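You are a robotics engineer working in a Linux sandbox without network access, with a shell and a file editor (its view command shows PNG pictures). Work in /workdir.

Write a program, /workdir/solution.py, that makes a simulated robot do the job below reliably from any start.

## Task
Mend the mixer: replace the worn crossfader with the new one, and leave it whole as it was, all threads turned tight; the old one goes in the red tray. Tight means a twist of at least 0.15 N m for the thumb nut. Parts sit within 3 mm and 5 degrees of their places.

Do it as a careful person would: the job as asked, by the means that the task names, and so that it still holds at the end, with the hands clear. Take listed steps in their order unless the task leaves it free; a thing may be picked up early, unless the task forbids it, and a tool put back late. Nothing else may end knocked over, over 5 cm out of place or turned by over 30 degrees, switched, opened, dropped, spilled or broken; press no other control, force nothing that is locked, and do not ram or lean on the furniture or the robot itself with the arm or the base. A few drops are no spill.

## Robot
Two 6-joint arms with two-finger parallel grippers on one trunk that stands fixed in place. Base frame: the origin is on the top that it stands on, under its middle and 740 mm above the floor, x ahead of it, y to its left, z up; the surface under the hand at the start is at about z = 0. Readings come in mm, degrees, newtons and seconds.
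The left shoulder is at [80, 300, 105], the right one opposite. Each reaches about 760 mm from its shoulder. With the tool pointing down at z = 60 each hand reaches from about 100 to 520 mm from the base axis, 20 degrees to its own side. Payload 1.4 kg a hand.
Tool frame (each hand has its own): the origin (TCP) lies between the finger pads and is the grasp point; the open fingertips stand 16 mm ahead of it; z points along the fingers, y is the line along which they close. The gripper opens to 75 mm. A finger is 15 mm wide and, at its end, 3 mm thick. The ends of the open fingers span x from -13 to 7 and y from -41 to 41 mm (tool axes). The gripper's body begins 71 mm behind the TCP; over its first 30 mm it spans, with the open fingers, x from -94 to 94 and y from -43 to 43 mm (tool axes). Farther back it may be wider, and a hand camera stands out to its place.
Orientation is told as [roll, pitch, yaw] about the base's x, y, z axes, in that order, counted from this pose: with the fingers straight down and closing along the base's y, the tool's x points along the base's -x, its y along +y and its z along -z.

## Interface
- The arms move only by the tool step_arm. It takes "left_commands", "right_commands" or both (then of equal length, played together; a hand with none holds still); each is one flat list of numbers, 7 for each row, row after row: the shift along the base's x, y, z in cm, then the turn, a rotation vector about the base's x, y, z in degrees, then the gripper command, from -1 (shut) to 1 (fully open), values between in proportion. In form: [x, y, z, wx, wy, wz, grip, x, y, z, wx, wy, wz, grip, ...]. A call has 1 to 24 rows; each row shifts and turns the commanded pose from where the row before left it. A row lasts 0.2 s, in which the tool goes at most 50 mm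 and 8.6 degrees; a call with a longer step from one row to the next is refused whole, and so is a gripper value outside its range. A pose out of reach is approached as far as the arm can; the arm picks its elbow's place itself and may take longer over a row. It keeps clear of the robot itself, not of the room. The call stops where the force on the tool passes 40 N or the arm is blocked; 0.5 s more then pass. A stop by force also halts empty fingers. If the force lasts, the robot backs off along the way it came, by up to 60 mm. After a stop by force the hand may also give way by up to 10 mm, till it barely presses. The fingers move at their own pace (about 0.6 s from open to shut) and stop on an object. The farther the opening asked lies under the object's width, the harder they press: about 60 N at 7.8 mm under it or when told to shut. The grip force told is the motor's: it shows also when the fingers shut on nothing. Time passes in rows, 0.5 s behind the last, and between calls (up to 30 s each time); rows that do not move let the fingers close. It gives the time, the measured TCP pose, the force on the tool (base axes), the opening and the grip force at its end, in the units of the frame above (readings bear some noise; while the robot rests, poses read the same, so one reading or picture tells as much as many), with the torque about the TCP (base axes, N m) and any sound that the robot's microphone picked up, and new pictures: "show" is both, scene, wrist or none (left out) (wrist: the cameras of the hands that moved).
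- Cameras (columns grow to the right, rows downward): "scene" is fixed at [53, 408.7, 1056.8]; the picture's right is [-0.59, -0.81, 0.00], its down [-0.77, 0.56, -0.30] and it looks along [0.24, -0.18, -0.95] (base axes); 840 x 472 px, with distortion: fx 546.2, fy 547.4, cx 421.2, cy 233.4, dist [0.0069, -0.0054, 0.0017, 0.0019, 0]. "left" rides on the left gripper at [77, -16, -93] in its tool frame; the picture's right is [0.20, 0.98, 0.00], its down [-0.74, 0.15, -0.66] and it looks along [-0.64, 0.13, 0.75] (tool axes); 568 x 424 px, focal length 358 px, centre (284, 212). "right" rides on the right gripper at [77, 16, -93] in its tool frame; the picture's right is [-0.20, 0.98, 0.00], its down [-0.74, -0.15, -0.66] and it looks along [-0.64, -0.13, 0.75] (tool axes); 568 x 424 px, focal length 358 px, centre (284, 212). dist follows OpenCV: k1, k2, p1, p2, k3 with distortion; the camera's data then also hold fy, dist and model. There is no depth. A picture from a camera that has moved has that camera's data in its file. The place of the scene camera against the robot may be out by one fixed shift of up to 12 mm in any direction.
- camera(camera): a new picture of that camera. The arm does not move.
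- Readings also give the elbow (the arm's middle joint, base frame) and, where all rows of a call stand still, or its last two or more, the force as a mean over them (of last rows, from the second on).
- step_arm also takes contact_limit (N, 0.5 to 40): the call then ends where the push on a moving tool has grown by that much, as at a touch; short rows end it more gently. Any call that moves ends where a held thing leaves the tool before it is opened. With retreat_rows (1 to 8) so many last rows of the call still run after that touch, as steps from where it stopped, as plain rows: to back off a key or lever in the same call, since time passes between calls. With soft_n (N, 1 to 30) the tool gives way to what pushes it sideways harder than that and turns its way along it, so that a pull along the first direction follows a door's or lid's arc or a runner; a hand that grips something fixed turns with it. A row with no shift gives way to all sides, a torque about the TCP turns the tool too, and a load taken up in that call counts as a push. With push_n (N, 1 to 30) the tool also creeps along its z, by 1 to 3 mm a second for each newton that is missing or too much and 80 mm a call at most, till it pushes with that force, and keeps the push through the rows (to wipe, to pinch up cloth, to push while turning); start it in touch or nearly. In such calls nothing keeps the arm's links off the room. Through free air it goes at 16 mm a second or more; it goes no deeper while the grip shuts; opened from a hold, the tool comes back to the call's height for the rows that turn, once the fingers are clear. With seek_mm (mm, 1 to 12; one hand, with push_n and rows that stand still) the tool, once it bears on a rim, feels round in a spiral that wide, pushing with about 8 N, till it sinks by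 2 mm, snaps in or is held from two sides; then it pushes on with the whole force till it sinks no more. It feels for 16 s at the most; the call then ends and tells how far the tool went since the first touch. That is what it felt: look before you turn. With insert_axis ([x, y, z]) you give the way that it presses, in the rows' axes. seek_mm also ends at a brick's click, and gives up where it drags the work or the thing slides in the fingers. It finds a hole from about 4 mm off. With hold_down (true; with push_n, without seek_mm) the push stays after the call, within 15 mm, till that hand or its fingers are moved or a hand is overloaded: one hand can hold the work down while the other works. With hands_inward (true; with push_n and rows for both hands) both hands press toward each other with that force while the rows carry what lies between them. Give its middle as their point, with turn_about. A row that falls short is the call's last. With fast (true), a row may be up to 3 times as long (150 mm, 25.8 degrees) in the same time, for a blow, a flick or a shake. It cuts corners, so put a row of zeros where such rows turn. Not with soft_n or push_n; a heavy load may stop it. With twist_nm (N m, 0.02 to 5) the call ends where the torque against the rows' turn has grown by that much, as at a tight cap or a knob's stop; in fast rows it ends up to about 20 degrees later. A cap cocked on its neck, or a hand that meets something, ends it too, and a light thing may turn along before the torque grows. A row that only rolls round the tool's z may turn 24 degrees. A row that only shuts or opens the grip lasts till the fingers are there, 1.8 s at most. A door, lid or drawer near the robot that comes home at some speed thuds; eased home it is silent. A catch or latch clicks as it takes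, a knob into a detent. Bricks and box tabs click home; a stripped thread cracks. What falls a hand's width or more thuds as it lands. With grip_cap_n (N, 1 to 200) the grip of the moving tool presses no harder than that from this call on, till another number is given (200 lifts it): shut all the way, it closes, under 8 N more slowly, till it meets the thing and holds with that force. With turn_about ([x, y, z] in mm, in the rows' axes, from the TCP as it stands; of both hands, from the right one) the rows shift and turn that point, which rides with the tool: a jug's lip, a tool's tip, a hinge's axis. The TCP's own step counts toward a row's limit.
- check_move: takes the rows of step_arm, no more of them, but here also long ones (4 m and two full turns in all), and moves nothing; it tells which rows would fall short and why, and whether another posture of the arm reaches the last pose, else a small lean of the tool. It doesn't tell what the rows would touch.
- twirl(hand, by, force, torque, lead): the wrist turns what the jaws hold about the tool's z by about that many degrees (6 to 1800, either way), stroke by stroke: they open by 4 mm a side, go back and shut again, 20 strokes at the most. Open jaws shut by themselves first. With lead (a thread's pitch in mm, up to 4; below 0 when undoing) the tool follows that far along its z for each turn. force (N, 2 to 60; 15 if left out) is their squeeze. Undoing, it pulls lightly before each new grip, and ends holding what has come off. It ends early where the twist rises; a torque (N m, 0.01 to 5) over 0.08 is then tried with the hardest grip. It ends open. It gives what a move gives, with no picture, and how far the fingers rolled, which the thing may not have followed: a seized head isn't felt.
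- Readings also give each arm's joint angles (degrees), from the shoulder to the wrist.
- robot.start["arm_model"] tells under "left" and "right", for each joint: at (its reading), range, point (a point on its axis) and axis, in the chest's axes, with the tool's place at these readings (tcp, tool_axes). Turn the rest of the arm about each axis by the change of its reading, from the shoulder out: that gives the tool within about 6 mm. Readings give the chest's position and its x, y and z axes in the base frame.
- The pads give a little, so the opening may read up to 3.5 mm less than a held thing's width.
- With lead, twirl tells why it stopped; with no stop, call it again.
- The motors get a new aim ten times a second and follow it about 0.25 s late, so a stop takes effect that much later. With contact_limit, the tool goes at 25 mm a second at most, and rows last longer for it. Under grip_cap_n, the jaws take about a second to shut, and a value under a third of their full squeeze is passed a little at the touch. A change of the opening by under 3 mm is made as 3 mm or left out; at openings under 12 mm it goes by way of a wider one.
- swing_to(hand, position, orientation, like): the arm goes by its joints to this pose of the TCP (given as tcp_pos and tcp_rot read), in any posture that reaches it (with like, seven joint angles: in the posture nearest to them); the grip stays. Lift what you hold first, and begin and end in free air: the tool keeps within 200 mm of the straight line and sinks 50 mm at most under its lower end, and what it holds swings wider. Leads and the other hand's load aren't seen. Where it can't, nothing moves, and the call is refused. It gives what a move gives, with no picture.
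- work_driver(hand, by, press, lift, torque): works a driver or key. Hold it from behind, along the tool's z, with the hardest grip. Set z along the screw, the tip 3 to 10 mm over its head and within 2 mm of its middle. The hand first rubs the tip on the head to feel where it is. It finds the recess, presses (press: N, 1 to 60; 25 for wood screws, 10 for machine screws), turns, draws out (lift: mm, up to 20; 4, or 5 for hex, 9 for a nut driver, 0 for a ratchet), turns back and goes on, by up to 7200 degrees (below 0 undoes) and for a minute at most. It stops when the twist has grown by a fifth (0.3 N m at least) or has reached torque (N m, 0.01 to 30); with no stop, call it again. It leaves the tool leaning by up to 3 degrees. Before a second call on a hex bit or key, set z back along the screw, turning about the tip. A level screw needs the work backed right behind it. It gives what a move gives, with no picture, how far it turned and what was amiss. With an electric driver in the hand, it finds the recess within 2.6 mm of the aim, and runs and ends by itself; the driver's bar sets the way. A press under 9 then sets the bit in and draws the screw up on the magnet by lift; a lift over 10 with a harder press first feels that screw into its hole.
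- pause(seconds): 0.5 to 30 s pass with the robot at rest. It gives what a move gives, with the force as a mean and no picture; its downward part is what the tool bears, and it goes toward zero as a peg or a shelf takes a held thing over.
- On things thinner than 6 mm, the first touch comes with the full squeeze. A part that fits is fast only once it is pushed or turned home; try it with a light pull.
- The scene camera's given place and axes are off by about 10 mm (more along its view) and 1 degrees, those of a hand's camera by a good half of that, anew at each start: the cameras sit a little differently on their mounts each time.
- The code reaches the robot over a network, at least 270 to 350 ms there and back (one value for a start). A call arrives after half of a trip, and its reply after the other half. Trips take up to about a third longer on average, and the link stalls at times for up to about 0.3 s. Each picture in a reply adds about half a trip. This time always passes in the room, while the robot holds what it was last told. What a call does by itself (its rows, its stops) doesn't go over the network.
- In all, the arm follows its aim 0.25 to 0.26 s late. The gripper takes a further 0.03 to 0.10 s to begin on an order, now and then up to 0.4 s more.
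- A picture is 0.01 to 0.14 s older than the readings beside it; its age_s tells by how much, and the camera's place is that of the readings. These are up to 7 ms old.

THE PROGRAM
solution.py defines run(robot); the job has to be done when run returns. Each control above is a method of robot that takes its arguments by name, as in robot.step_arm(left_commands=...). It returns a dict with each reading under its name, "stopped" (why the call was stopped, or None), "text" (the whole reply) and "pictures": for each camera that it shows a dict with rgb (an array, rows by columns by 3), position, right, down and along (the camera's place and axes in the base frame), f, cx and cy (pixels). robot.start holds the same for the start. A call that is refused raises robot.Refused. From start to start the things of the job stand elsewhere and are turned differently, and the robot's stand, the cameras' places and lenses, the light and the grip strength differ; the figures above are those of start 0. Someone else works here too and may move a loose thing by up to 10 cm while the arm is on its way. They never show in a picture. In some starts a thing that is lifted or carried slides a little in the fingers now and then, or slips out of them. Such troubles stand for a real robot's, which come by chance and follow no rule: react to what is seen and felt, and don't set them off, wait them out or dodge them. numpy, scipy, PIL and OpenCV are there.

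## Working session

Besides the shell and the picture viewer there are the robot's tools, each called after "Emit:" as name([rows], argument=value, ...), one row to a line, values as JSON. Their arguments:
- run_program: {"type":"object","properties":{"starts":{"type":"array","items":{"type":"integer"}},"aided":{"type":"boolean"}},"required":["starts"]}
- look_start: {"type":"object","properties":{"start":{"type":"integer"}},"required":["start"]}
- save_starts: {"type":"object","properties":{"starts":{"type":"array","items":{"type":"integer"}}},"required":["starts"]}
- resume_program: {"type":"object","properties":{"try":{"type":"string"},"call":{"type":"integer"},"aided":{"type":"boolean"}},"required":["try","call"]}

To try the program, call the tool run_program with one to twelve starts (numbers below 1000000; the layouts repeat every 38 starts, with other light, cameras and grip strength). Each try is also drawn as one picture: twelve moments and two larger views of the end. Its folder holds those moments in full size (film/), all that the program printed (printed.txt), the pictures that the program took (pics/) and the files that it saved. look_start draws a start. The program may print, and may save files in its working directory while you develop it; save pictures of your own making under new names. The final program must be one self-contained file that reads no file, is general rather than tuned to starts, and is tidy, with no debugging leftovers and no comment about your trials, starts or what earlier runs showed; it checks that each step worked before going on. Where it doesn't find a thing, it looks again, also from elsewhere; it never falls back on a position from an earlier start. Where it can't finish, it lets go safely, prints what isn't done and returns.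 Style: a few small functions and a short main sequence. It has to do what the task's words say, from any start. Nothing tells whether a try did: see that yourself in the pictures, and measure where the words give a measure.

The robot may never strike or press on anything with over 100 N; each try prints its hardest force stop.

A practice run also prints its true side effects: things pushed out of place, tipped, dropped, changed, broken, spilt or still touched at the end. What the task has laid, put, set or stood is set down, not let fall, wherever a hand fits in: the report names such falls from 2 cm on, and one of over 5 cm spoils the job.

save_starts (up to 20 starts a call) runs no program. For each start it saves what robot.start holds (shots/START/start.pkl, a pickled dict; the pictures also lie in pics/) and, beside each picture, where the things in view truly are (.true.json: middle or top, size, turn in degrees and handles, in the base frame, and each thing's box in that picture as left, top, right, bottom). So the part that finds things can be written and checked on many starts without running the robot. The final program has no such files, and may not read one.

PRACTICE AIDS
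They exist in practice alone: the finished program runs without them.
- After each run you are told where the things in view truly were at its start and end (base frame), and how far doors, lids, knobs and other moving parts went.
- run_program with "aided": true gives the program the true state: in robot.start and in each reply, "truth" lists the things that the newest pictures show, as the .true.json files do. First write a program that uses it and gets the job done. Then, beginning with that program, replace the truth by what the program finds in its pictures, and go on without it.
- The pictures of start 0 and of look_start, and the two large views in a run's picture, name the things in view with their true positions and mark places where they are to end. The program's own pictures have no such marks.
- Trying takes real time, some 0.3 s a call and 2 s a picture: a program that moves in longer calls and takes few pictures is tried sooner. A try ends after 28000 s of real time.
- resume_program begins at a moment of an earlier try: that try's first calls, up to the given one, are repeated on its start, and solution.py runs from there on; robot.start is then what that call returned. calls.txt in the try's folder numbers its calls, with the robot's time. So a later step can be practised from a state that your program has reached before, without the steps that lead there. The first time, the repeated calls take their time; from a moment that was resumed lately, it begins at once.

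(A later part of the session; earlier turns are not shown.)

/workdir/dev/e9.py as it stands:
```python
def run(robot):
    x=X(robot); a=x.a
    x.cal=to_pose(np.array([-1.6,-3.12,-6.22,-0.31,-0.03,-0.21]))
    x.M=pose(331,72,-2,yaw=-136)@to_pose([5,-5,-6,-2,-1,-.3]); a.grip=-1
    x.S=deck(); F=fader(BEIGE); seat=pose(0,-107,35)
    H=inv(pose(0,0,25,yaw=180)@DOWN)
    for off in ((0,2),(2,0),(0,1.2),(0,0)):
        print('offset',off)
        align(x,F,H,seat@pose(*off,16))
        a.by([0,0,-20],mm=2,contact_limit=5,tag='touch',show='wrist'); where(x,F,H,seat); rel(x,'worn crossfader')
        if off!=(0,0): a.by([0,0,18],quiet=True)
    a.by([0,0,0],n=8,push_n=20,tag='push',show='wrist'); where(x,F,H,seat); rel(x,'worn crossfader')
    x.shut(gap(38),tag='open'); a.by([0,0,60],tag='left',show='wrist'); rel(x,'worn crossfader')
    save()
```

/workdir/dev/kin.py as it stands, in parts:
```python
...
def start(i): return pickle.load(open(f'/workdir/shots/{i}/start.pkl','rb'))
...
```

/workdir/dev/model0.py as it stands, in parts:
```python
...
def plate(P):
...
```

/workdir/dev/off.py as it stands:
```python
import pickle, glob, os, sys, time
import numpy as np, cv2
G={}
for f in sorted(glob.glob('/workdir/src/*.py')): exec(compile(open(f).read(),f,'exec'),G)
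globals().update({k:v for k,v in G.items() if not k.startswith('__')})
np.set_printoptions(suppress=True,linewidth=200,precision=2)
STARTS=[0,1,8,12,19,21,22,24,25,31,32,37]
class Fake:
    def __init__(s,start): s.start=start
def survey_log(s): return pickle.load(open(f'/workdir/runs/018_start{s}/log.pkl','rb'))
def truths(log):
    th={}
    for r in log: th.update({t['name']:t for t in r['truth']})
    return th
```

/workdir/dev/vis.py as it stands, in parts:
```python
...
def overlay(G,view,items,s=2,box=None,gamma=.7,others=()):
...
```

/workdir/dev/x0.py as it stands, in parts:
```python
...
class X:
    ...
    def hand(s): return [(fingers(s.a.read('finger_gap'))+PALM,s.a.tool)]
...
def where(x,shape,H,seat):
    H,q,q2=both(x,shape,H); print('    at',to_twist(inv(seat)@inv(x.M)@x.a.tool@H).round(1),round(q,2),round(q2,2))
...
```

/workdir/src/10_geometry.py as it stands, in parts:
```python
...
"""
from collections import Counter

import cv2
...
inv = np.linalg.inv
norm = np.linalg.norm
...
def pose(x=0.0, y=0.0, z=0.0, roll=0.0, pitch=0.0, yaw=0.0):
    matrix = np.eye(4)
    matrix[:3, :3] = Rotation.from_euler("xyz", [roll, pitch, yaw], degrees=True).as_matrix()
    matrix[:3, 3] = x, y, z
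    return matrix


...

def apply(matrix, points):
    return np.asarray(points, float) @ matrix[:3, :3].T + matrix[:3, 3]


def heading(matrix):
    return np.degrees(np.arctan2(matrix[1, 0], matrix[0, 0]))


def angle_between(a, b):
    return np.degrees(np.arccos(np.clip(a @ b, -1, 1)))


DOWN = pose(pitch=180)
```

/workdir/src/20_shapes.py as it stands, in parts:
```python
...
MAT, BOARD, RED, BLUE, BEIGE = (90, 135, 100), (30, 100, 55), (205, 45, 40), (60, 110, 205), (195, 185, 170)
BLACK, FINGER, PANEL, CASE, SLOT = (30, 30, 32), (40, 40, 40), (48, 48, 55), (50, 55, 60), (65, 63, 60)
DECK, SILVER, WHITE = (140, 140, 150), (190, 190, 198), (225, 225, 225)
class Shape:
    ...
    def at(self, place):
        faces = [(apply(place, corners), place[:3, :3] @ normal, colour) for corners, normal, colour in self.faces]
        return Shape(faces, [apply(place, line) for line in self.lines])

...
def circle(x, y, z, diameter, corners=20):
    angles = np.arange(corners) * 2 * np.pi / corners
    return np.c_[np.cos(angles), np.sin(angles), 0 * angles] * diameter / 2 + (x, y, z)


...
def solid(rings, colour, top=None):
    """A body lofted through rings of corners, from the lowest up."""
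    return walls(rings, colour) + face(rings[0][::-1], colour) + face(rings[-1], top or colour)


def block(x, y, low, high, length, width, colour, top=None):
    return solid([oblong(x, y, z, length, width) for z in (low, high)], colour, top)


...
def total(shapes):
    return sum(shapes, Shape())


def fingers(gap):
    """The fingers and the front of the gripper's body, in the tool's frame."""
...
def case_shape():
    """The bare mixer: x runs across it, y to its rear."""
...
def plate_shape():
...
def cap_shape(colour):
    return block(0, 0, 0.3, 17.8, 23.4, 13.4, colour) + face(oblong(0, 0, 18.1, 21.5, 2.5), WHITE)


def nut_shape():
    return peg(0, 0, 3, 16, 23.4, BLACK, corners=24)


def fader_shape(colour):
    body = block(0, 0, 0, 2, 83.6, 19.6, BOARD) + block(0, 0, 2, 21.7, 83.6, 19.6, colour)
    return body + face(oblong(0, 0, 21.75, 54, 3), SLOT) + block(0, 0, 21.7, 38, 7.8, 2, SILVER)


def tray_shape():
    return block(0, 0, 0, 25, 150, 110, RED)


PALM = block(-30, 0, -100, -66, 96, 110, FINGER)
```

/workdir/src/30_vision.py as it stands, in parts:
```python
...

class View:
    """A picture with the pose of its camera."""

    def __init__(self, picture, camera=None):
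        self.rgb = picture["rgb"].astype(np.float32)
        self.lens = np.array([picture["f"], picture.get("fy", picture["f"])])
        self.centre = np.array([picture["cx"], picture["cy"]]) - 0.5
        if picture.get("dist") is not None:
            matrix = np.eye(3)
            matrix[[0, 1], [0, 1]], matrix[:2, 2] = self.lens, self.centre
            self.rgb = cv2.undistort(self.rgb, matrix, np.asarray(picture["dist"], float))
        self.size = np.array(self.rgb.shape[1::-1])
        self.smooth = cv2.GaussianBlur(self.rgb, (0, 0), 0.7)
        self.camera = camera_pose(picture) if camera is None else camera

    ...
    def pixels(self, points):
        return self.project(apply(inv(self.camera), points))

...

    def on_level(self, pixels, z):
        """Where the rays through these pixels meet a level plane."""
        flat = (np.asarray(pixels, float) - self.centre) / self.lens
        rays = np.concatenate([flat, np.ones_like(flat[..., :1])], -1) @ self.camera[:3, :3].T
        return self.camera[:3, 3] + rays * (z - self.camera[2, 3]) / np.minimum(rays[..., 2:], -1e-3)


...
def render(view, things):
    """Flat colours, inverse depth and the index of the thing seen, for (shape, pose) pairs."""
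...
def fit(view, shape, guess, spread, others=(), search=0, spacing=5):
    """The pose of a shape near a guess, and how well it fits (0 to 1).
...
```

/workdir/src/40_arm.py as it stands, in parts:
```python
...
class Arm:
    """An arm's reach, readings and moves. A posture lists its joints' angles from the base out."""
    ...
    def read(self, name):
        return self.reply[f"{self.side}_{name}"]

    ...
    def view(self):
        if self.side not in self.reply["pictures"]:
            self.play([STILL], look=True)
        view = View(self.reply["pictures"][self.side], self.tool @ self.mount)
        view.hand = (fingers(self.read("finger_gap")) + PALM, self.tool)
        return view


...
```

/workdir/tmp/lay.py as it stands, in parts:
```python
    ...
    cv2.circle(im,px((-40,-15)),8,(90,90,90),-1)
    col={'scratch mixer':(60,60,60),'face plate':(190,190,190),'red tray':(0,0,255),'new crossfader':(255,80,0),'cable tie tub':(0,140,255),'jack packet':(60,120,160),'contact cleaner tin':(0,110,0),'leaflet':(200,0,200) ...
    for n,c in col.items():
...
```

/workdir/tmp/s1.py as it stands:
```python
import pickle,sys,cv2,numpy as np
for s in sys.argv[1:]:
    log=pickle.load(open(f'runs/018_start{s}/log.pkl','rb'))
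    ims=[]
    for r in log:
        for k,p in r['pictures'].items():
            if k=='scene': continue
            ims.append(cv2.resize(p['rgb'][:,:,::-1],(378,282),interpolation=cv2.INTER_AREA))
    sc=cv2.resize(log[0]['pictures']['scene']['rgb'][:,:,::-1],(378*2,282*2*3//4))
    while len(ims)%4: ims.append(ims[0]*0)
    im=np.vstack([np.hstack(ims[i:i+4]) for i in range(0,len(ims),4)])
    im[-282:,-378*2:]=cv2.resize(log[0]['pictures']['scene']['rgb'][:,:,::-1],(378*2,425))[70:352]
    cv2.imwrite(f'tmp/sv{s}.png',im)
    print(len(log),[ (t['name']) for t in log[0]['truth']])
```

View /workdir/tmp/o.png

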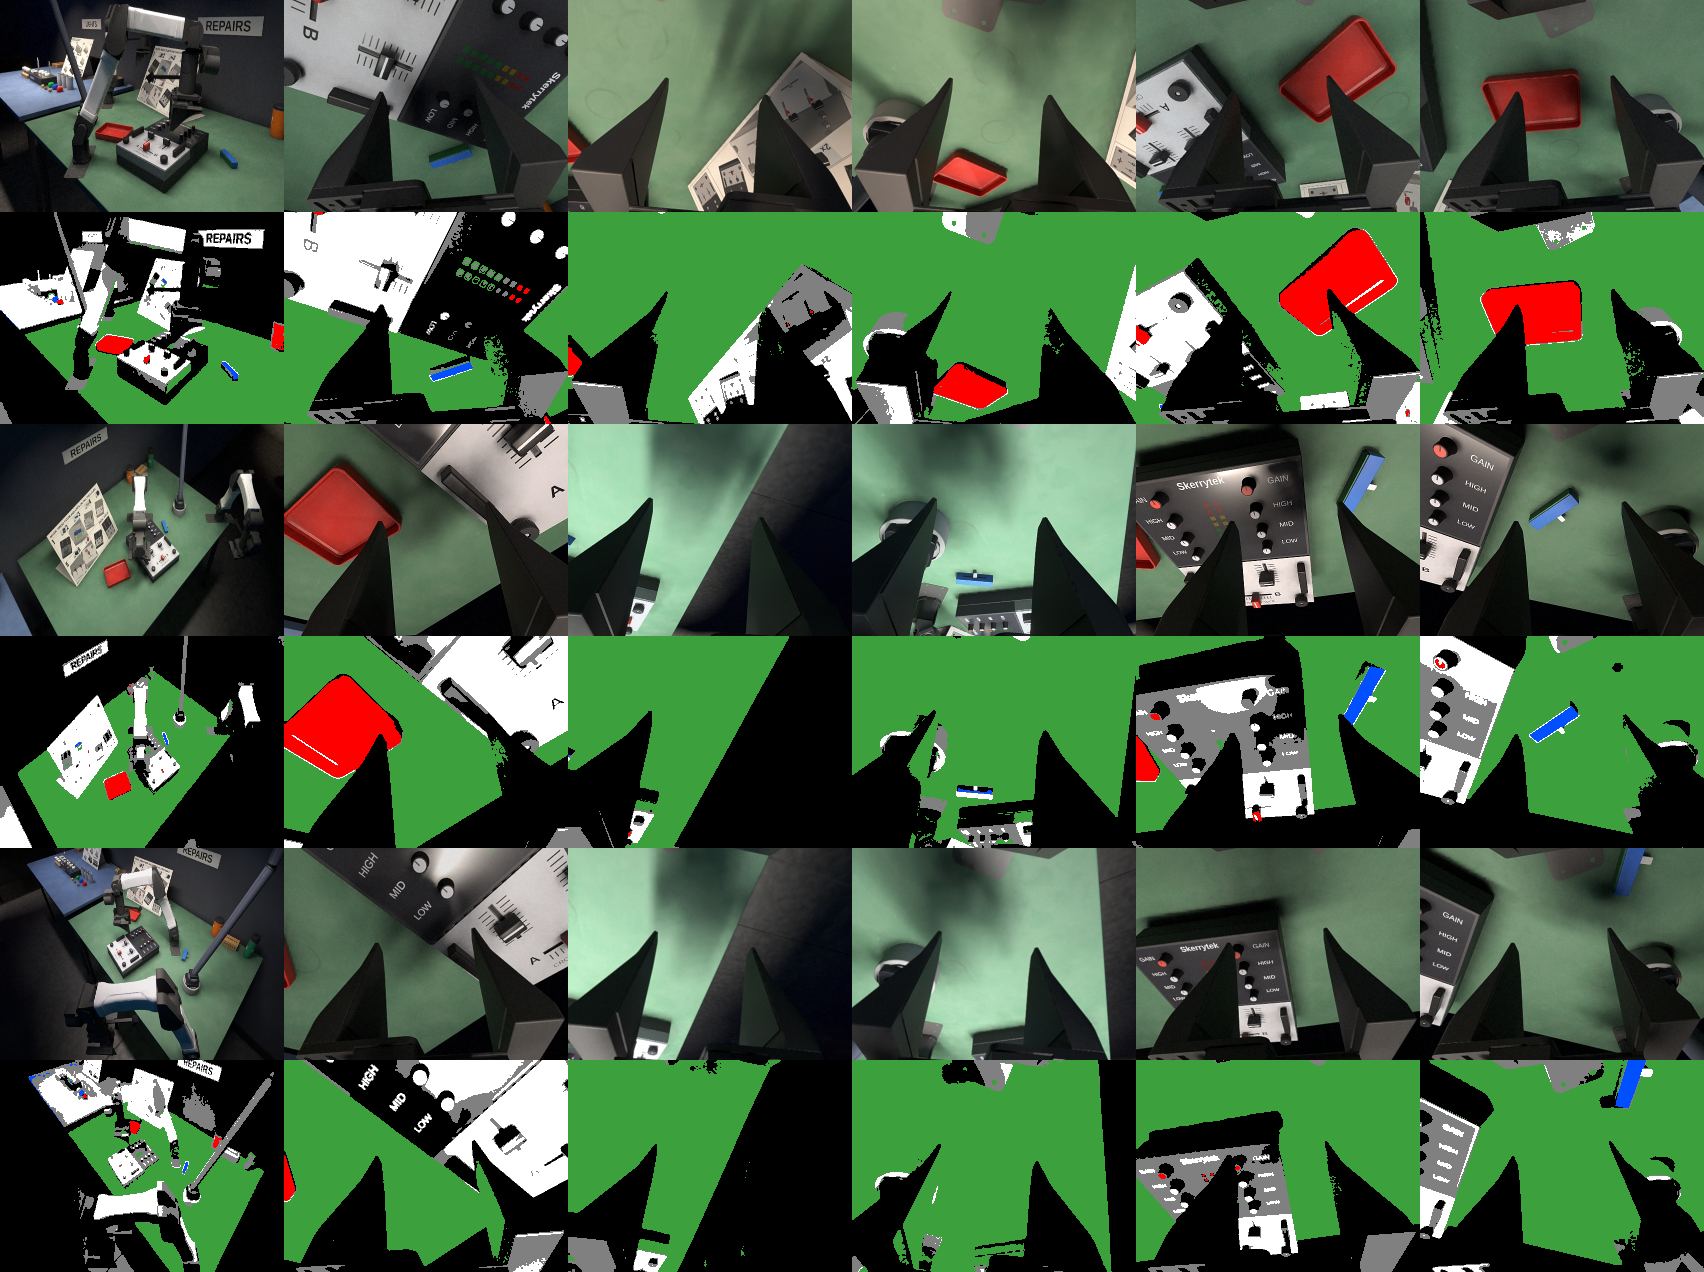

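```bash
cd /workdir
python3 - <<'E'
import re
p='/workdir/src/30_vision.py'; s=open(p).read()
s=s.replace('''    def __init__(self, picture, camera=None):
        self.rgb = picture["rgb"].astype(np.float32)
''','''    def __init__(self, picture, camera=None, hand=()):
        self.rgb, self.hand = picture["rgb"].astype(np.float32), list(hand)
''')
s=s.replace('''    def on_level(self, pixels, z):
        """Where the rays through these pixels meet a level plane."""
        flat = (np.asarray(pixels, float) - self.centre) / self.lens
        rays = np.concatenate([flat, np.ones_like(flat[..., :1])], -1) @ self.camera[:3, :3].T
        return self.camera[:3, 3] + rays * (z - self.camera[2, 3]) / np.minimum(rays[..., 2:], -1e-3)
''','''    def overhead(self, image, corner, cell, count):
        """An image of this view, laid onto a square grid that starts at a pose."""
        plane = (inv(self.camera) @ corner)[:3, [0, 1, 3]] * (cell, cell, 1)
        return cv2.warpPerspective(image, self.matrix @ plane, (count, count), flags=cv2.WARP_INVERSE_MAP)

    @cached_property
    def tints(self):
        soft = cv2.GaussianBlur(self.rgb, (0, 0), 1.2) + 4
        green = (soft[..., 1] > 1.15 * soft[..., 0]) & (soft[..., 1] > 1.08 * soft[..., 2]) & (soft[..., 1] > 50)
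        return tints_of(soft * MAT / np.median(soft[green], 0) if green.mean() > 0.03 else soft)

    def votes(self, tint, others):
        """1 where the picture has this tint, -1 where it has not, 0 where a known thing is in the way."""
        hidden = cv2.dilate((render(self, self.hand + others)[2] >= 0).astype(np.uint8), np.ones((5, 5)))
        return np.where(self.tints == TINTS.index(tint), 1, -1).astype(np.float32) * (1 - hidden)


def tints_of(rgb):
    r, g, b = np.moveaxis(rgb, -1, 0)
    red, blue = r > 1.7 * np.maximum(g, b), (b > 1.3 * g) & (b > 1.7 * r) & (b > 70)
    green = (g > 1.25 * r) & (g > 1.13 * b) & (g < 2.4 * r) & (g > 35)
    return np.select([red, blue, green, g > 95], range(4), 4)
''')
s=s.replace('''        if picture.get("dist") is not None:
            matrix = np.eye(3)
            matrix[[0, 1], [0, 1]], matrix[:2, 2] = self.lens, self.centre
            self.rgb = cv2.undistort(self.rgb, matrix, np.asarray(picture["dist"], float))
''','''        self.matrix = np.r_[np.c_[np.diag(self.lens), self.centre], [(0, 0, 1)]]
        if picture.get("dist") is not None:
            self.rgb = cv2.undistort(self.rgb, self.matrix, np.asarray(picture["dist"], float))
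''')
s=s.replace('''class View:
    """A picture with the pose of its camera."""
''','''TINTS = (RED, BLUE, MAT, SILVER, BLACK)


class View:
    """A picture with the pose of its camera and the parts of the robot that show in it."""
''')
open(p,'w').write(s)
p='/workdir/src/10_geometry.py'; s=open(p).read()
s=s.replace("from collections import Counter\n","from collections import Counter, namedtuple\nfrom functools import cached_property\n")
s=s.replace('''def apply(matrix, points):
    return np.asarray(points, float) @ matrix[:3, :3].T + matrix[:3, 3]
''','''def apply(matrix, points):
    """Points moved by a pose, or by each of a stack of poses."""
    shift = matrix[..., None, :3, 3] if matrix.ndim > 2 else matrix[:3, 3]
    return np.asarray(points, float) @ np.swapaxes(matrix[..., :3, :3], -1, -2) + shift
''')
open(p,'w').write(s)
p='/workdir/src/40_arm.py'; s=open(p).read()
s=s.replace('''        view = View(self.reply["pictures"][self.side], self.tool @ self.mount)
        view.hand = (fingers(self.read("finger_gap")) + PALM, self.tool)
        return view
''','''        hand = fingers(self.read("finger_gap")) + PALM
        return View(self.reply["pictures"][self.side], self.tool @ self.mount, [(hand, self.tool)])

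    def calibrate(self, views):
        """Corrects the camera's mount by the open fingers, which stand out in the mean of these views."""
        mean = View({**self.robot.start["pictures"][self.side], "rgb": np.mean([v.rgb for v in views], 0)}, self.mount)
        trials = [fit(mean, fingers(75), pose(4 * k, 0, -5 * k), (5, 5, 5, 0.3, 0.3, 0.3), search=30) for k in (-1, 0, 1)]
        self.mount = inv(max(trials, key=lambda trial: trial[1])[0]) @ self.mount
        for view in views:
            view.camera = view.hand[0][1] @ self.mount
''')
open(p,'w').write(s)
E
cat > tmp/t1.py <<'E'
import sys; sys.path.insert(0,'/workdir/dev')
from off import *
log=survey_log(0); r=log[0]
a=Arm(Fake(r),'left'); v=View(r['pictures']['left'])
im=v.rgb[:,:,::-1].astype('u1')
log=survey_log(8); p=log[7]['pictures']; print(p.keys())
im2=list(p.values())[0]['rgb'][:,:,::-1]
log=survey_log(31); im3=log[7]['pictures']['left']['rgb'][:,:,::-1]
cv2.imwrite('tmp/o.png',np.hstack([im,im2,im3]))
E
python3 tmp/t1.py
```

```text
dict_keys(['right'])
```

View /workdir/tmp/o.png

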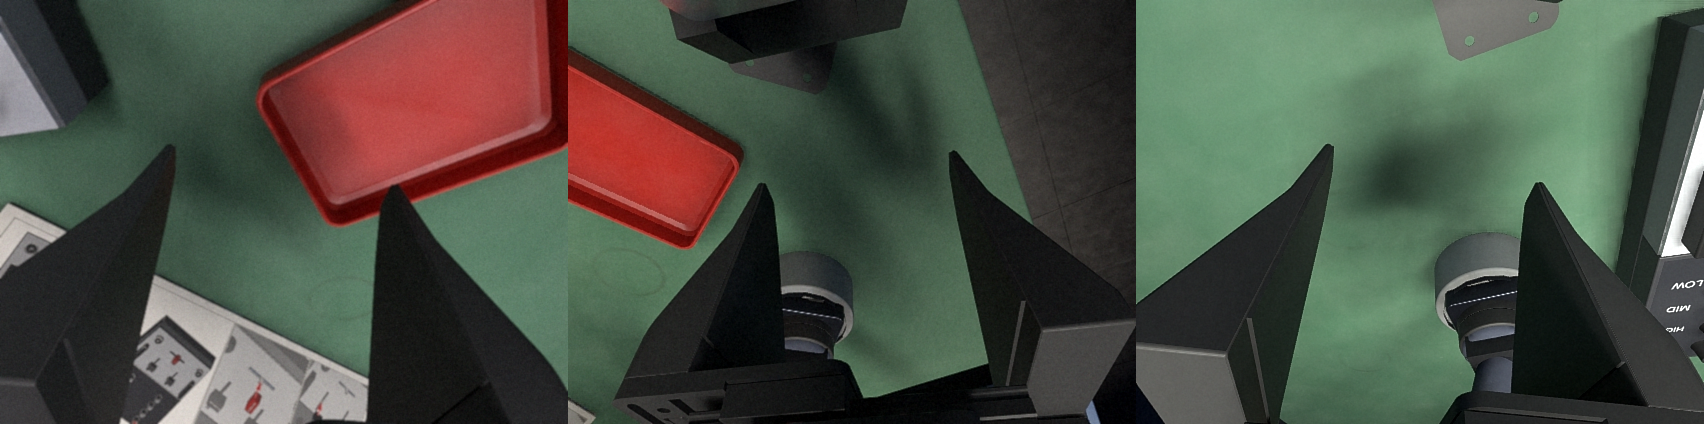

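```bash
cd /workdir; python3 - <<'E'
p='/workdir/src/20_shapes.py'; s=open(p).read()
s=s.replace('''    return block(0, 0, 0, 25, 150, 110, RED)
''','''    rim = circle(0, 0, 25, 20, 12) @ pose(yaw=-15)[:3, :3]
    rim[:, :2] += np.sign(rim[:, :2]) * (65, 45)
    return solid([rim * (0.93, 0.9, 0), rim], RED)
''')
open(p,'w').write(s)
E
cat > src/50_things.py <<'E'


# ---------------------------------------------------------------- the things of the job

Grip = namedtuple("Grip", "pose width lean")
UPRIGHT = pose()
LYING = pose(0, -11, 10, roll=-90)


def grips(x, y, z, yaw, width, leans=(0, 10, -10, 20, -20, 30, -30), frame=UPRIGHT, flips=(0, 180)):
    """Grips with the fingertips at a point, leaning about the line along which they close."""
    return [Grip(frame @ pose(x, y, z, yaw=yaw + flip) @ pose(pitch=lean) @ pose(z=16) @ DOWN, width, abs(lean))
            for flip in flips for lean in leans]


class Thing:
    """Something on the bench. Its frame lies in the middle of its foot."""

    def __init__(self, name, shape, size, tint, grips=(), seat=None, rests=(UPRIGHT,)):
        self.name, self.shape, self.size, self.tint = name, shape, np.array(size, float), tint
        self.grips, self.seat, self.rests, self.place = grips, seat, rests, None

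    def patch(self, rest):
        """The middle and the extent of what shows in the thing's tint when it rests that way."""
        return apply(rest, (0, 0, self.size[2] / 2)), np.abs(rest[:3, :3]) @ self.size

    @property
    def corners(self):
        return np.array([(x, y, z) for x in (-0.5, 0, 0.5) for y in (-0.5, 0, 0.5) for z in (0, 1)]) * self.size

    def distance(self, points):
        """How far these points lie outside the box around the thing."""
        beyond = np.abs(apply(inv(self.place @ pose(z=self.size[2] / 2)), points)) - self.size / 2
        return norm(np.maximum(beyond, 0), axis=-1) + np.minimum(beyond.max(-1), 0)


class Mixer(Thing):
    """The case with the parts that sit on it."""

    def __init__(self):
        def cap(name, colour, seat):
            return Thing(name, cap_shape(colour), (24, 14, 18), colour, grips(0, 0, 5, 0, 13.5) + grips(0, 0, 5, 90, 23.4), seat)

        self.case, self.size, self.tint, self.place = case_shape(), np.array([220.0, 300, 81]), SILVER, None
        self.name, self.rests = "mixer", (UPRIGHT,)
        self.caps = [cap("left cap", BLACK, pose(-36, -38, 63)), cap("right cap", BLACK, pose(36, -38, 63)),
                     cap("red cap", RED, pose(0, -107, 63, yaw=90))]
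        self.nuts = [Thing(name, nut_shape(), (24, 24, 16), BLACK, grips(0, 0, 6, 0, 23.4), pose(x, -122, 61))
                     for name, x in (("left nut", -85), ("right nut", 85))]
        ribs = grips(-94.3, 9, 6, 90, 11.6) + grips(94.3, 9, 6, 90, 11.6)
        self.plate = Thing("face plate", plate_shape(), (218, 147, 20), SILVER, ribs, pose(0, -75, 58))
        self.fader = crossfader("worn crossfader", BEIGE, SILVER)
        self.parts = [self.plate, *self.nuts, *self.caps, self.fader]

    @property
    def shape(self):
        parts = [part for part in self.parts if part is not self.fader or self.plate not in self.parts]
        return self.case + total(part.shape.at(part.seat) for part in parts)

    def patch(self, rest):
        return self.plate.patch(self.plate.seat @ pose(z=-7))


def crossfader(name, colour, tint):
    """Its grips: upright across its width, lying across its height, and lying by its lever."""
    lying = inv(LYING)
    ways = grips(0, 0, 9, 0, 19.1) + grips(0, 19.5, 7.5, 90, 7.8, (37,), lying, (0,))
    ways += grips(16, 0, 5, 0, 21.4, frame=lying, flips=(0,)) + grips(-16, 0, 5, 180, 21.4, frame=lying, flips=(0,))
    return Thing(name, fader_shape(colour), (84, 20, 22), tint, ways, pose(0, -107, 35), (UPRIGHT, LYING))


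# ---------------------------------------------------------------- finding things

def likeness(view, shape, place, others):
    """The share of a shape's pixels that have the tint they should have, and how many of them show."""
    colours, _, owner = render(view, [(shape, place), *others])
    own = owner == 0
    return (np.mean(tints_of(colours[own]) == view.tints[own]) if own.any() else 0.0), own.sum()


def sightings(view, thing, others, middle, radius):
    """The poses at which a patch of the thing's tint and size shows best, with their scores."""
    votes = view.votes(thing.tint, others)
    for rest in thing.rests:
        centre, extent = thing.patch(rest)
        cell = max(extent[:2].min() / 20, radius / 200)
        inner = (extent[:2] / cell / 2).round().astype(int) * 2 + 1
        outer = inner + 2 * (inner.min() // 3 + 1)
        found = []
        for yaw in range(0, 180, 10):
            corner = pose(*middle[:2], centre[2], yaw=yaw) @ pose(-radius, -radius)
            grid = view.overhead(votes, corner, cell, int(2 * radius / cell))
            inside, around = (cv2.boxFilter(grid, -1, tuple(map(int, box)), normalize=False) for box in (inner, outer))
            _, score, _, spot = cv2.minMaxLoc(inside / inner.prod() - 0.5 * (around - inside) / (outer.prod() - inner.prod()))
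            found.append((score, corner @ pose(*np.multiply(spot, cell))))
        score, place = max(found, key=lambda pair: pair[0])
        for flip in (0, 180):
            yield score, place @ pose(yaw=flip) @ pose(*-centre) @ rest


def find(views, thing, others=(), middle=(250, 0), radius=600):
    """The pose at which a thing is most surely seen in these views, or None."""
    others = list(others)
    found = [(score, place, view) for view in views for score, place in sightings(view, thing, others, middle, radius)]
    trials = [(0.2, None)]
    for score, place, view in sorted(found, key=lambda entry: -entry[0])[:12]:
        if score > 0.65:
            level = np.abs(place[2, :3])
            place, quality = fit(view, thing.shape, place, np.r_[20 - 12 * level, 2 + 6 * level], view.hand + others, search=16)
            trials.append((quality * likeness(view, thing.shape, place, view.hand + others)[0] * min(score, 1.2), place))
    return max(trials, key=lambda trial: trial[0])[1]
E
cat >> dev/off.py <<'E'
def survey_views(s):
    log=survey_log(s); views=[View(log[0]['pictures']['scene'])]; arms={}
    for side in ('left','right'):
        a=arms[side]=Arm(Fake(log[0]),side); vs=[]
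        for r in log:
            if side in r['pictures']: a.reply=r; vs.append(a.view())
        a.calibrate(vs[:4]); views+=vs
    return log,arms,views
E
cat > tmp/f1.py <<'E'
import sys; sys.path.insert(0,'/workdir/dev')
from off import *
for s in list(map(int,sys.argv[1:])) or STARTS:
    log,arms,views=survey_views(s); th=truths(log)
    for thing,name in ((Mixer(),'scratch mixer'),(Thing('tray',tray_shape(),(150,110,25),RED),'red tray'),(crossfader('new',BLUE,BLUE),'new crossfader')):
        t=time.time(); P=find(views,thing); t=time.time()-t; T=th[name]
        if P is None: print(s,name,'NOT FOUND'); continue
        c=apply(P,(0,0,T['size'][2]/2 if name!='new crossfader' else 19))
        print(s,name,(c-T['centre']).round(0),round((heading(P)-T['yaw']+180)%360-180,1),'tilt',round(angle_between(P[:3,2],np.array([0,0,1])),1),round(t,1))
E
python3 tmp/f1.py
```

```text
0 scratch mixer [-23.  -1.  -8.] -1.4 tilt 1.3 1.1
0 red tray [-1.  3. -3.] 0.3 tilt 1.5 0.4
0 new crossfader [-2.  4. -5.] 179.8 tilt 89.1 1.4
1 scratch mixer NOT FOUND
1 red tray [30.  5. -4.] -179.2 tilt 2.3 0.5
1 new crossfader [ -2. -49.   8.] 179.0 tilt 0.9 1.4
8 scratch mixer [ 4. -3.  6.] 2.8 tilt 4.3 0.9
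8 red tray [ 3. 30.  6.] -175.9 tilt 1.8 0.6
8 new crossfader [9. 4. 6.] -171.4 tilt 88.3 1.1
12 scratch mixer [ 2. 12. -5.] 0.5 tilt 3.7 1.1
12 red tray [-10.   7.   4.] 0.1 tilt 1.2 0.4
12 new crossfader [8. 3. 1.] 179.9 tilt 90.1 1.2
19 scratch mixer [-13.  15. -13.] -0.5 tilt 0.9 0.9
19 red tray [-25.  18.  -3.] -0.7 tilt 1.0 0.4
19 new crossfader [  1. -20.  -0.] -177.7 tilt 89.8 1.4
21 scratch mixer [ 8. 22.  2.] 0.2 tilt 0.9 0.6
21 red tray [ 8. 15.  0.] 179.1 tilt 0.3 0.4
21 new crossfader [ 4. -1. -4.] 176.9 tilt 89.9 1.3
22 scratch mixer NOT FOUND
22 red tray [29. -7.  1.] -0.3 tilt 0.4 0.4
22 new crossfader [-9. -0. -3.] 179.9 tilt 90.1 1.3
24 scratch mixer NOT FOUND
24 red tray [-14.   6.   1.] 1.0 tilt 1.1 0.4
24 new crossfader [-16.  -1.  -3.] 177.5 tilt 90.2 1.1
25 scratch mixer [-38. -32.  10.] -0.8 tilt 1.2 0.7
25 red tray [3. 0. 2.] 2.3 tilt 1.5 0.4
25 new crossfader [ 9.  0. -3.] -177.2 tilt 90.2 1.6
31 scratch mixer [-12. -11.  -3.] 0.9 tilt 0.5 0.9
31 red tray [-6. -8.  0.] -179.3 tilt 0.6 0.4
31 new crossfader [ -9. -12.  -1.] -179.1 tilt 90.0 1.1
32 scratch mixer [ -1. -14.   3.] -2.3 tilt 2.4 1.0
32 red tray [ 4. -3. -0.] -0.8 tilt 0.6 0.3
32 new crossfader [ 7.  1. -1.] -179.5 tilt 90.4 1.4
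37 scratch mixer [-11.  -1.   0.] -0.7 tilt 0.7 0.6
37 red tray [ -7. -16.   9.] -2.1 tilt 1.0 0.5
37 new crossfader [-20.  27.  -6.] 179.2 tilt 87.2 1.5
```

```bash
cd /workdir; cat > tmp/f2.py <<'E'
import sys; sys.path.insert(0,'/workdir/dev')
from off import *
for s,k in ((1,0),(22,0),(24,0),(25,0),(1,2),(37,2)):
    log,arms,views=survey_views(s); th=truths(log)
    thing,name=((Mixer(),'scratch mixer'),(Thing('tray',tray_shape(),(150,110,25),RED),'red tray'),(crossfader('new',BLUE,BLUE),'new crossfader'))[k]
    T=th[name]; print(s,name)
    found = [(score, place, i) for i,view in enumerate(views) for score, place in sightings(view, thing, [], (250,0), 600)]
    for score,place,i in sorted(found,key=lambda e:-e[0])[:14]:
        view=views[i]; level = np.abs(place[2, :3])
        P, quality = fit(view, thing.shape, place, np.r_[20 - 12 * level, 2 + 6 * level], view.hand, search=16)
        e=lambda P:((apply(P,(0,0,T['size'][2]/2 if k!=2 else 19))-T['centre']).round(0),round((heading(P)-T['yaw']+180)%360-180))
        if k==2 or abs(e(place)[1])<=90: print('  ',i,round(score,2),*e(place),*e(P),round(P[2,2]),round(quality,2),np.round(likeness(view,thing.shape,P,view.hand),2))
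E
python3 tmp/f2.py
```

```text
1 scratch mixer
   0 1.08 [524. 221.   0.] -41 [526. 213.   3.] -43 1 0.29 [   0.43 5888.  ]
   4 0.57 [ 1. -9.  0.] 9 [ -2. -19.  -6.] 4 1 0.4 [    0.8 48696. ]
   3 0.57 [  4. -17.   0.] -1 [  1. -16.  12.] 1 1 0.69 [    0.84 45138.  ]
   13 0.43 [ 7. 14.  0.] -1 [-4. 18.  2.] 2 1 0.54 [    0.68 17965.  ]
   2 0.32 [67. 95.  0.] 89 [ 69. 102.  -1.] 91 1 0.37 [    0.53 46411.  ]
   11 0.26 [ 228. -624.    0.] 79 [ 226. -602.   -2.] 83 1 0.05 [    0.92 10632.  ]
   8 0.24 [-160.  693.    0.] -81 [-175.  705.    5.] -83 1 0.11 [    0.99 16201.  ]
22 scratch mixer
   0 1.17 [-352.  690.    0.] 63 [-352.  693.    1.] 58 1 0.11 [   0.72 9353.  ]
   7 0.55 [-21.   6.   0.] -7 [-20.   2.   2.] -5 1 0.23 [    0.73 96489.  ]
   11 0.48 [ -91. -387.    0.] -47 [ -87. -393.   -3.] -50 1 0.11 [    0.52 41441.  ]
   6 0.48 [ -62. -392.    0.] -47 [ -67. -395.   -1.] -47 1 0.19 [    0.28 20801.  ]
   12 0.44 [-116. -507.    0.] -7 [-101. -493.   -0.] -7 1 0.12 [    0.59 19991.  ]
   5 0.3 [-8. -3.  0.] 3 [-3.  1.  2.] 1 1 0.77 [    0.92 57916.  ]
   2 0.28 [ 83. 815.   0.] -67 [ 80. 824.   1.] -68 1 0.03 [    0.93 12207.  ]
24 scratch mixer
   0 1.07 [271. 475.   0.] -12 [270. 482.   7.] -9 1 0.22 [    0.8 23113. ]
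   2 0.72 [ -8. 552.   0.] 38 [ -4. 550.  10.] 38 1 0.09 [    0.5 41590. ]
   7 0.61 [ 43. 264.   0.] -22 [ 46. 263.   2.] -21 1 0.35 [    0.49 13827.  ]
   6 0.49 [-86.  14.   0.] 78 [-86.  11.  -8.] 85 1 0.27 [    0.33 60420.  ]
   8 0.45 [-29. 312.   0.] -82 [-20. 287.  -3.] -91 1 0.29 [    0.3 12313. ]
   1 0.44 [ 65. 453.   0.] 28 [ 58. 445.  -7.] 29 1 0.09 [    0.49 64671.  ]
   3 0.39 [ 78. 408.   0.] -12 [ 78. 411.   1.] -12 1 0.28 [    0.43 19422.  ]
25 scratch mixer
   0 1.01 [-43. -38.   0.] -2 [-38. -32.  10.] -1 1 0.65 [    0.75 11579.  ]
   7 0.43 [-9.  1.  0.] -2 [-3.  0. -4.] 0 1 0.22 [    0.74 66426.  ]
   11 0.39 [-175. -392.    0.] -32 [-167. -378.    0.] -35 1 0.11 [    0.52 44309.  ]
   5 0.38 [ 63. -55.   0.] 78 [ 54. -59.  -3.] 78 1 0.08 [     0.45 127873.  ]
   6 0.34 [-33.  11.   0.] 8 [-23.  -0.   7.] 6 1 0.3 [    0.56 78267.  ]
   12 0.24 [-106. -482.    0.] -12 [-101. -474.   -1.] -22 1 0.06 [    0.61 21538.  ]
   8 0.23 [-68.  95.   0.] -2 [-77.  98.   3.] -1 1 0.1 [    0.22 73909.  ]
1 new crossfader
   12 1.34 [6. 9. 9.] -180 [ 9. 17. 10.] -178 1 0.4 [   0.54 4059.  ]
   12 1.34 [6. 9. 9.] 0 [ 9. 17. 10.] 2 1 0.4 [   0.54 4059.  ]
   13 1.32 [ 9. 19.  9.] -180 [14. 30.  6.] -180 1 0.38 [   0.53 2491.  ]
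   13 1.32 [ 9. 19.  9.] 0 [13. 28.  8.] 1 1 0.36 [   0.51 2588.  ]
   4 1.29 [ -6. -37.   9.] -180 [ -2. -49.   8.] 179 1 0.5 [   0.79 1280.  ]
   4 1.29 [ -6. -37.   9.] 0 [ -2. -49.   8.] -1 1 0.5 [   0.79 1280.  ]
   13 1.28 [-2. 16.  0.] -180 [-1. 10.  1.] -179 0 0.44 [   0.74 2844.  ]
   13 1.28 [13. 21.  0.] 0 [12. 16.  1.] 0 0 0.49 [   0.53 2777.  ]
   0 1.16 [37. -2.  0.] -180 [32. -2. -2.] -179 0 0.44 [  0.61 657.  ]
   0 1.16 [52.  3.  0.] 0 [46.  3. -2.] 0 0 0.54 [  0.44 641.  ]
   4 1.1 [ -1. -74.   0.] -180 [ -6. -53.  -3.] -179 0 0.5 [   0.77 1428.  ]
   4 1.1 [ 14. -68.   0.] 0 [ 12. -66.  -0.] 0 0 0.48 [   0.76 1351.  ]
   0 1.09 [41.  5.  9.] -170 [56. -6. 15.] -171 1 0.32 [  0.28 605.  ]
   0 1.09 [41.  5.  9.] 10 [56. -6. 15.] 9 1 0.32 [  0.28 605.  ]
37 new crossfader
   10 1.43 [-26.  13.   9.] 177 [-31.  21.  -4.] 179 1 0.41 [   0.67 4604.  ]
   10 1.43 [-26.  13.   9.] -3 [-31.  21.  -4.] -1 1 0.41 [   0.67 4604.  ]
   9 1.34 [-13.  23.   9.] 177 [-19.  27.   1.] 179 1 0.41 [   0.67 4702.  ]
   9 1.34 [-13.  23.   9.] -3 [-19.  27.   1.] -1 1 0.41 [   0.67 4702.  ]
   0 1.21 [-7. -8.  9.] 177 [-13. -20.  11.] 180 1 0.6 [  0.53 305.  ]
   0 1.21 [-7. -8.  9.] -3 [-13. -20.  11.] 0 1 0.6 [  0.53 305.  ]
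   9 1.06 [-20.  27.   0.] 177 [-20.  27.  -6.] 179 0 0.84 [   0.74 5151.  ]
   9 1.06 [-6. 19.  0.] -3 [-7. 21. -6.] -1 0 0.31 [   0.68 5275.  ]
   10 0.99 [-30.  16.   0.] 177 [-32.  17.  -6.] 179 0 0.83 [   0.73 5266.  ]
   10 0.99 [-17.   8.   0.] -3 [-19.  12.  -8.] -1 0 0.3 [   0.67 5423.  ]
   8 0.92 [-3. 17.  9.] 177 [-6. 16.  9.] -180 1 0.29 [   0.6 4297. ]
   8 0.92 [-3. 17.  9.] -3 [-6. 16.  9.] 0 1 0.29 [   0.6 4297. ]
   0 0.84 [-16.  -7.   0.] 177 [-13.  -4.  -1.] -180 0 0.68 [  0.73 344.  ]
   0 0.84 [ -2. -15.   0.] -3 [ -1. -10.  -1.] 0 0 0.58 [  0.73 338.  ]
```

```bash
cd /workdir; python3 tmp/s1.py 24 >/dev/null; cat > tmp/f3.py <<'E'
import sys; sys.path.insert(0,'/workdir/dev')
from off import *
import vis
ims=[]
for s,i in ((1,12),(1,13),(37,9),(22,9),(19,12),(0,3),(32,12),(21,11)):
    log,arms,views=survey_views(s); th=truths(log)
    thing=crossfader('new',BLUE,BLUE); thing.rests=(LYING,)
    T=th['new crossfader']
    best=None
    for view in views[1:]:
        for score,place in sightings(view,thing,[],T['centre'],120):
            if score<.8: continue
            level = np.abs(place[2, :3])
            P, quality = fit(view, thing.shape, place, np.r_[20 - 12 * level, 2 + 6 * level], view.hand, search=16)
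            l,n=likeness(view,thing.shape,P,view.hand)
            if best is None or quality*l*n**.25>best[0]: best=(quality*l*n**.25,view,P,quality,l)
    _,view,P,q,l=best; print(s,q,l)
    u,v=np.clip(view.pixels(apply(P,(0,0,15))).astype(int),(90,70),(568-90,424-70))
    ims.append(vis.overlay(G,view,[(thing.shape,P)],s=2,box=(u-90,v-70,u+90,v+70),gamma=.9,others=view.hand))
cv2.imwrite('tmp/o.png',np.vstack([np.hstack(ims[:4]),np.hstack(ims[4:])]))
E
python3 tmp/f3.py
```

```text
1 0.4064933990522706 0.7515826238812486
1 0.4064933990522706 0.7515826238812486
37 0.8517569303313707 0.7452921762764512
22 0.8340728674249711 0.613941018766756
19 0.5673881556641709 0.5935946990612921
0 0.7630401728214501 0.7255799755799756
32 0.6753517860541494 0.5605598420958191
21 0.59948098763293 0.8557734204793028
```

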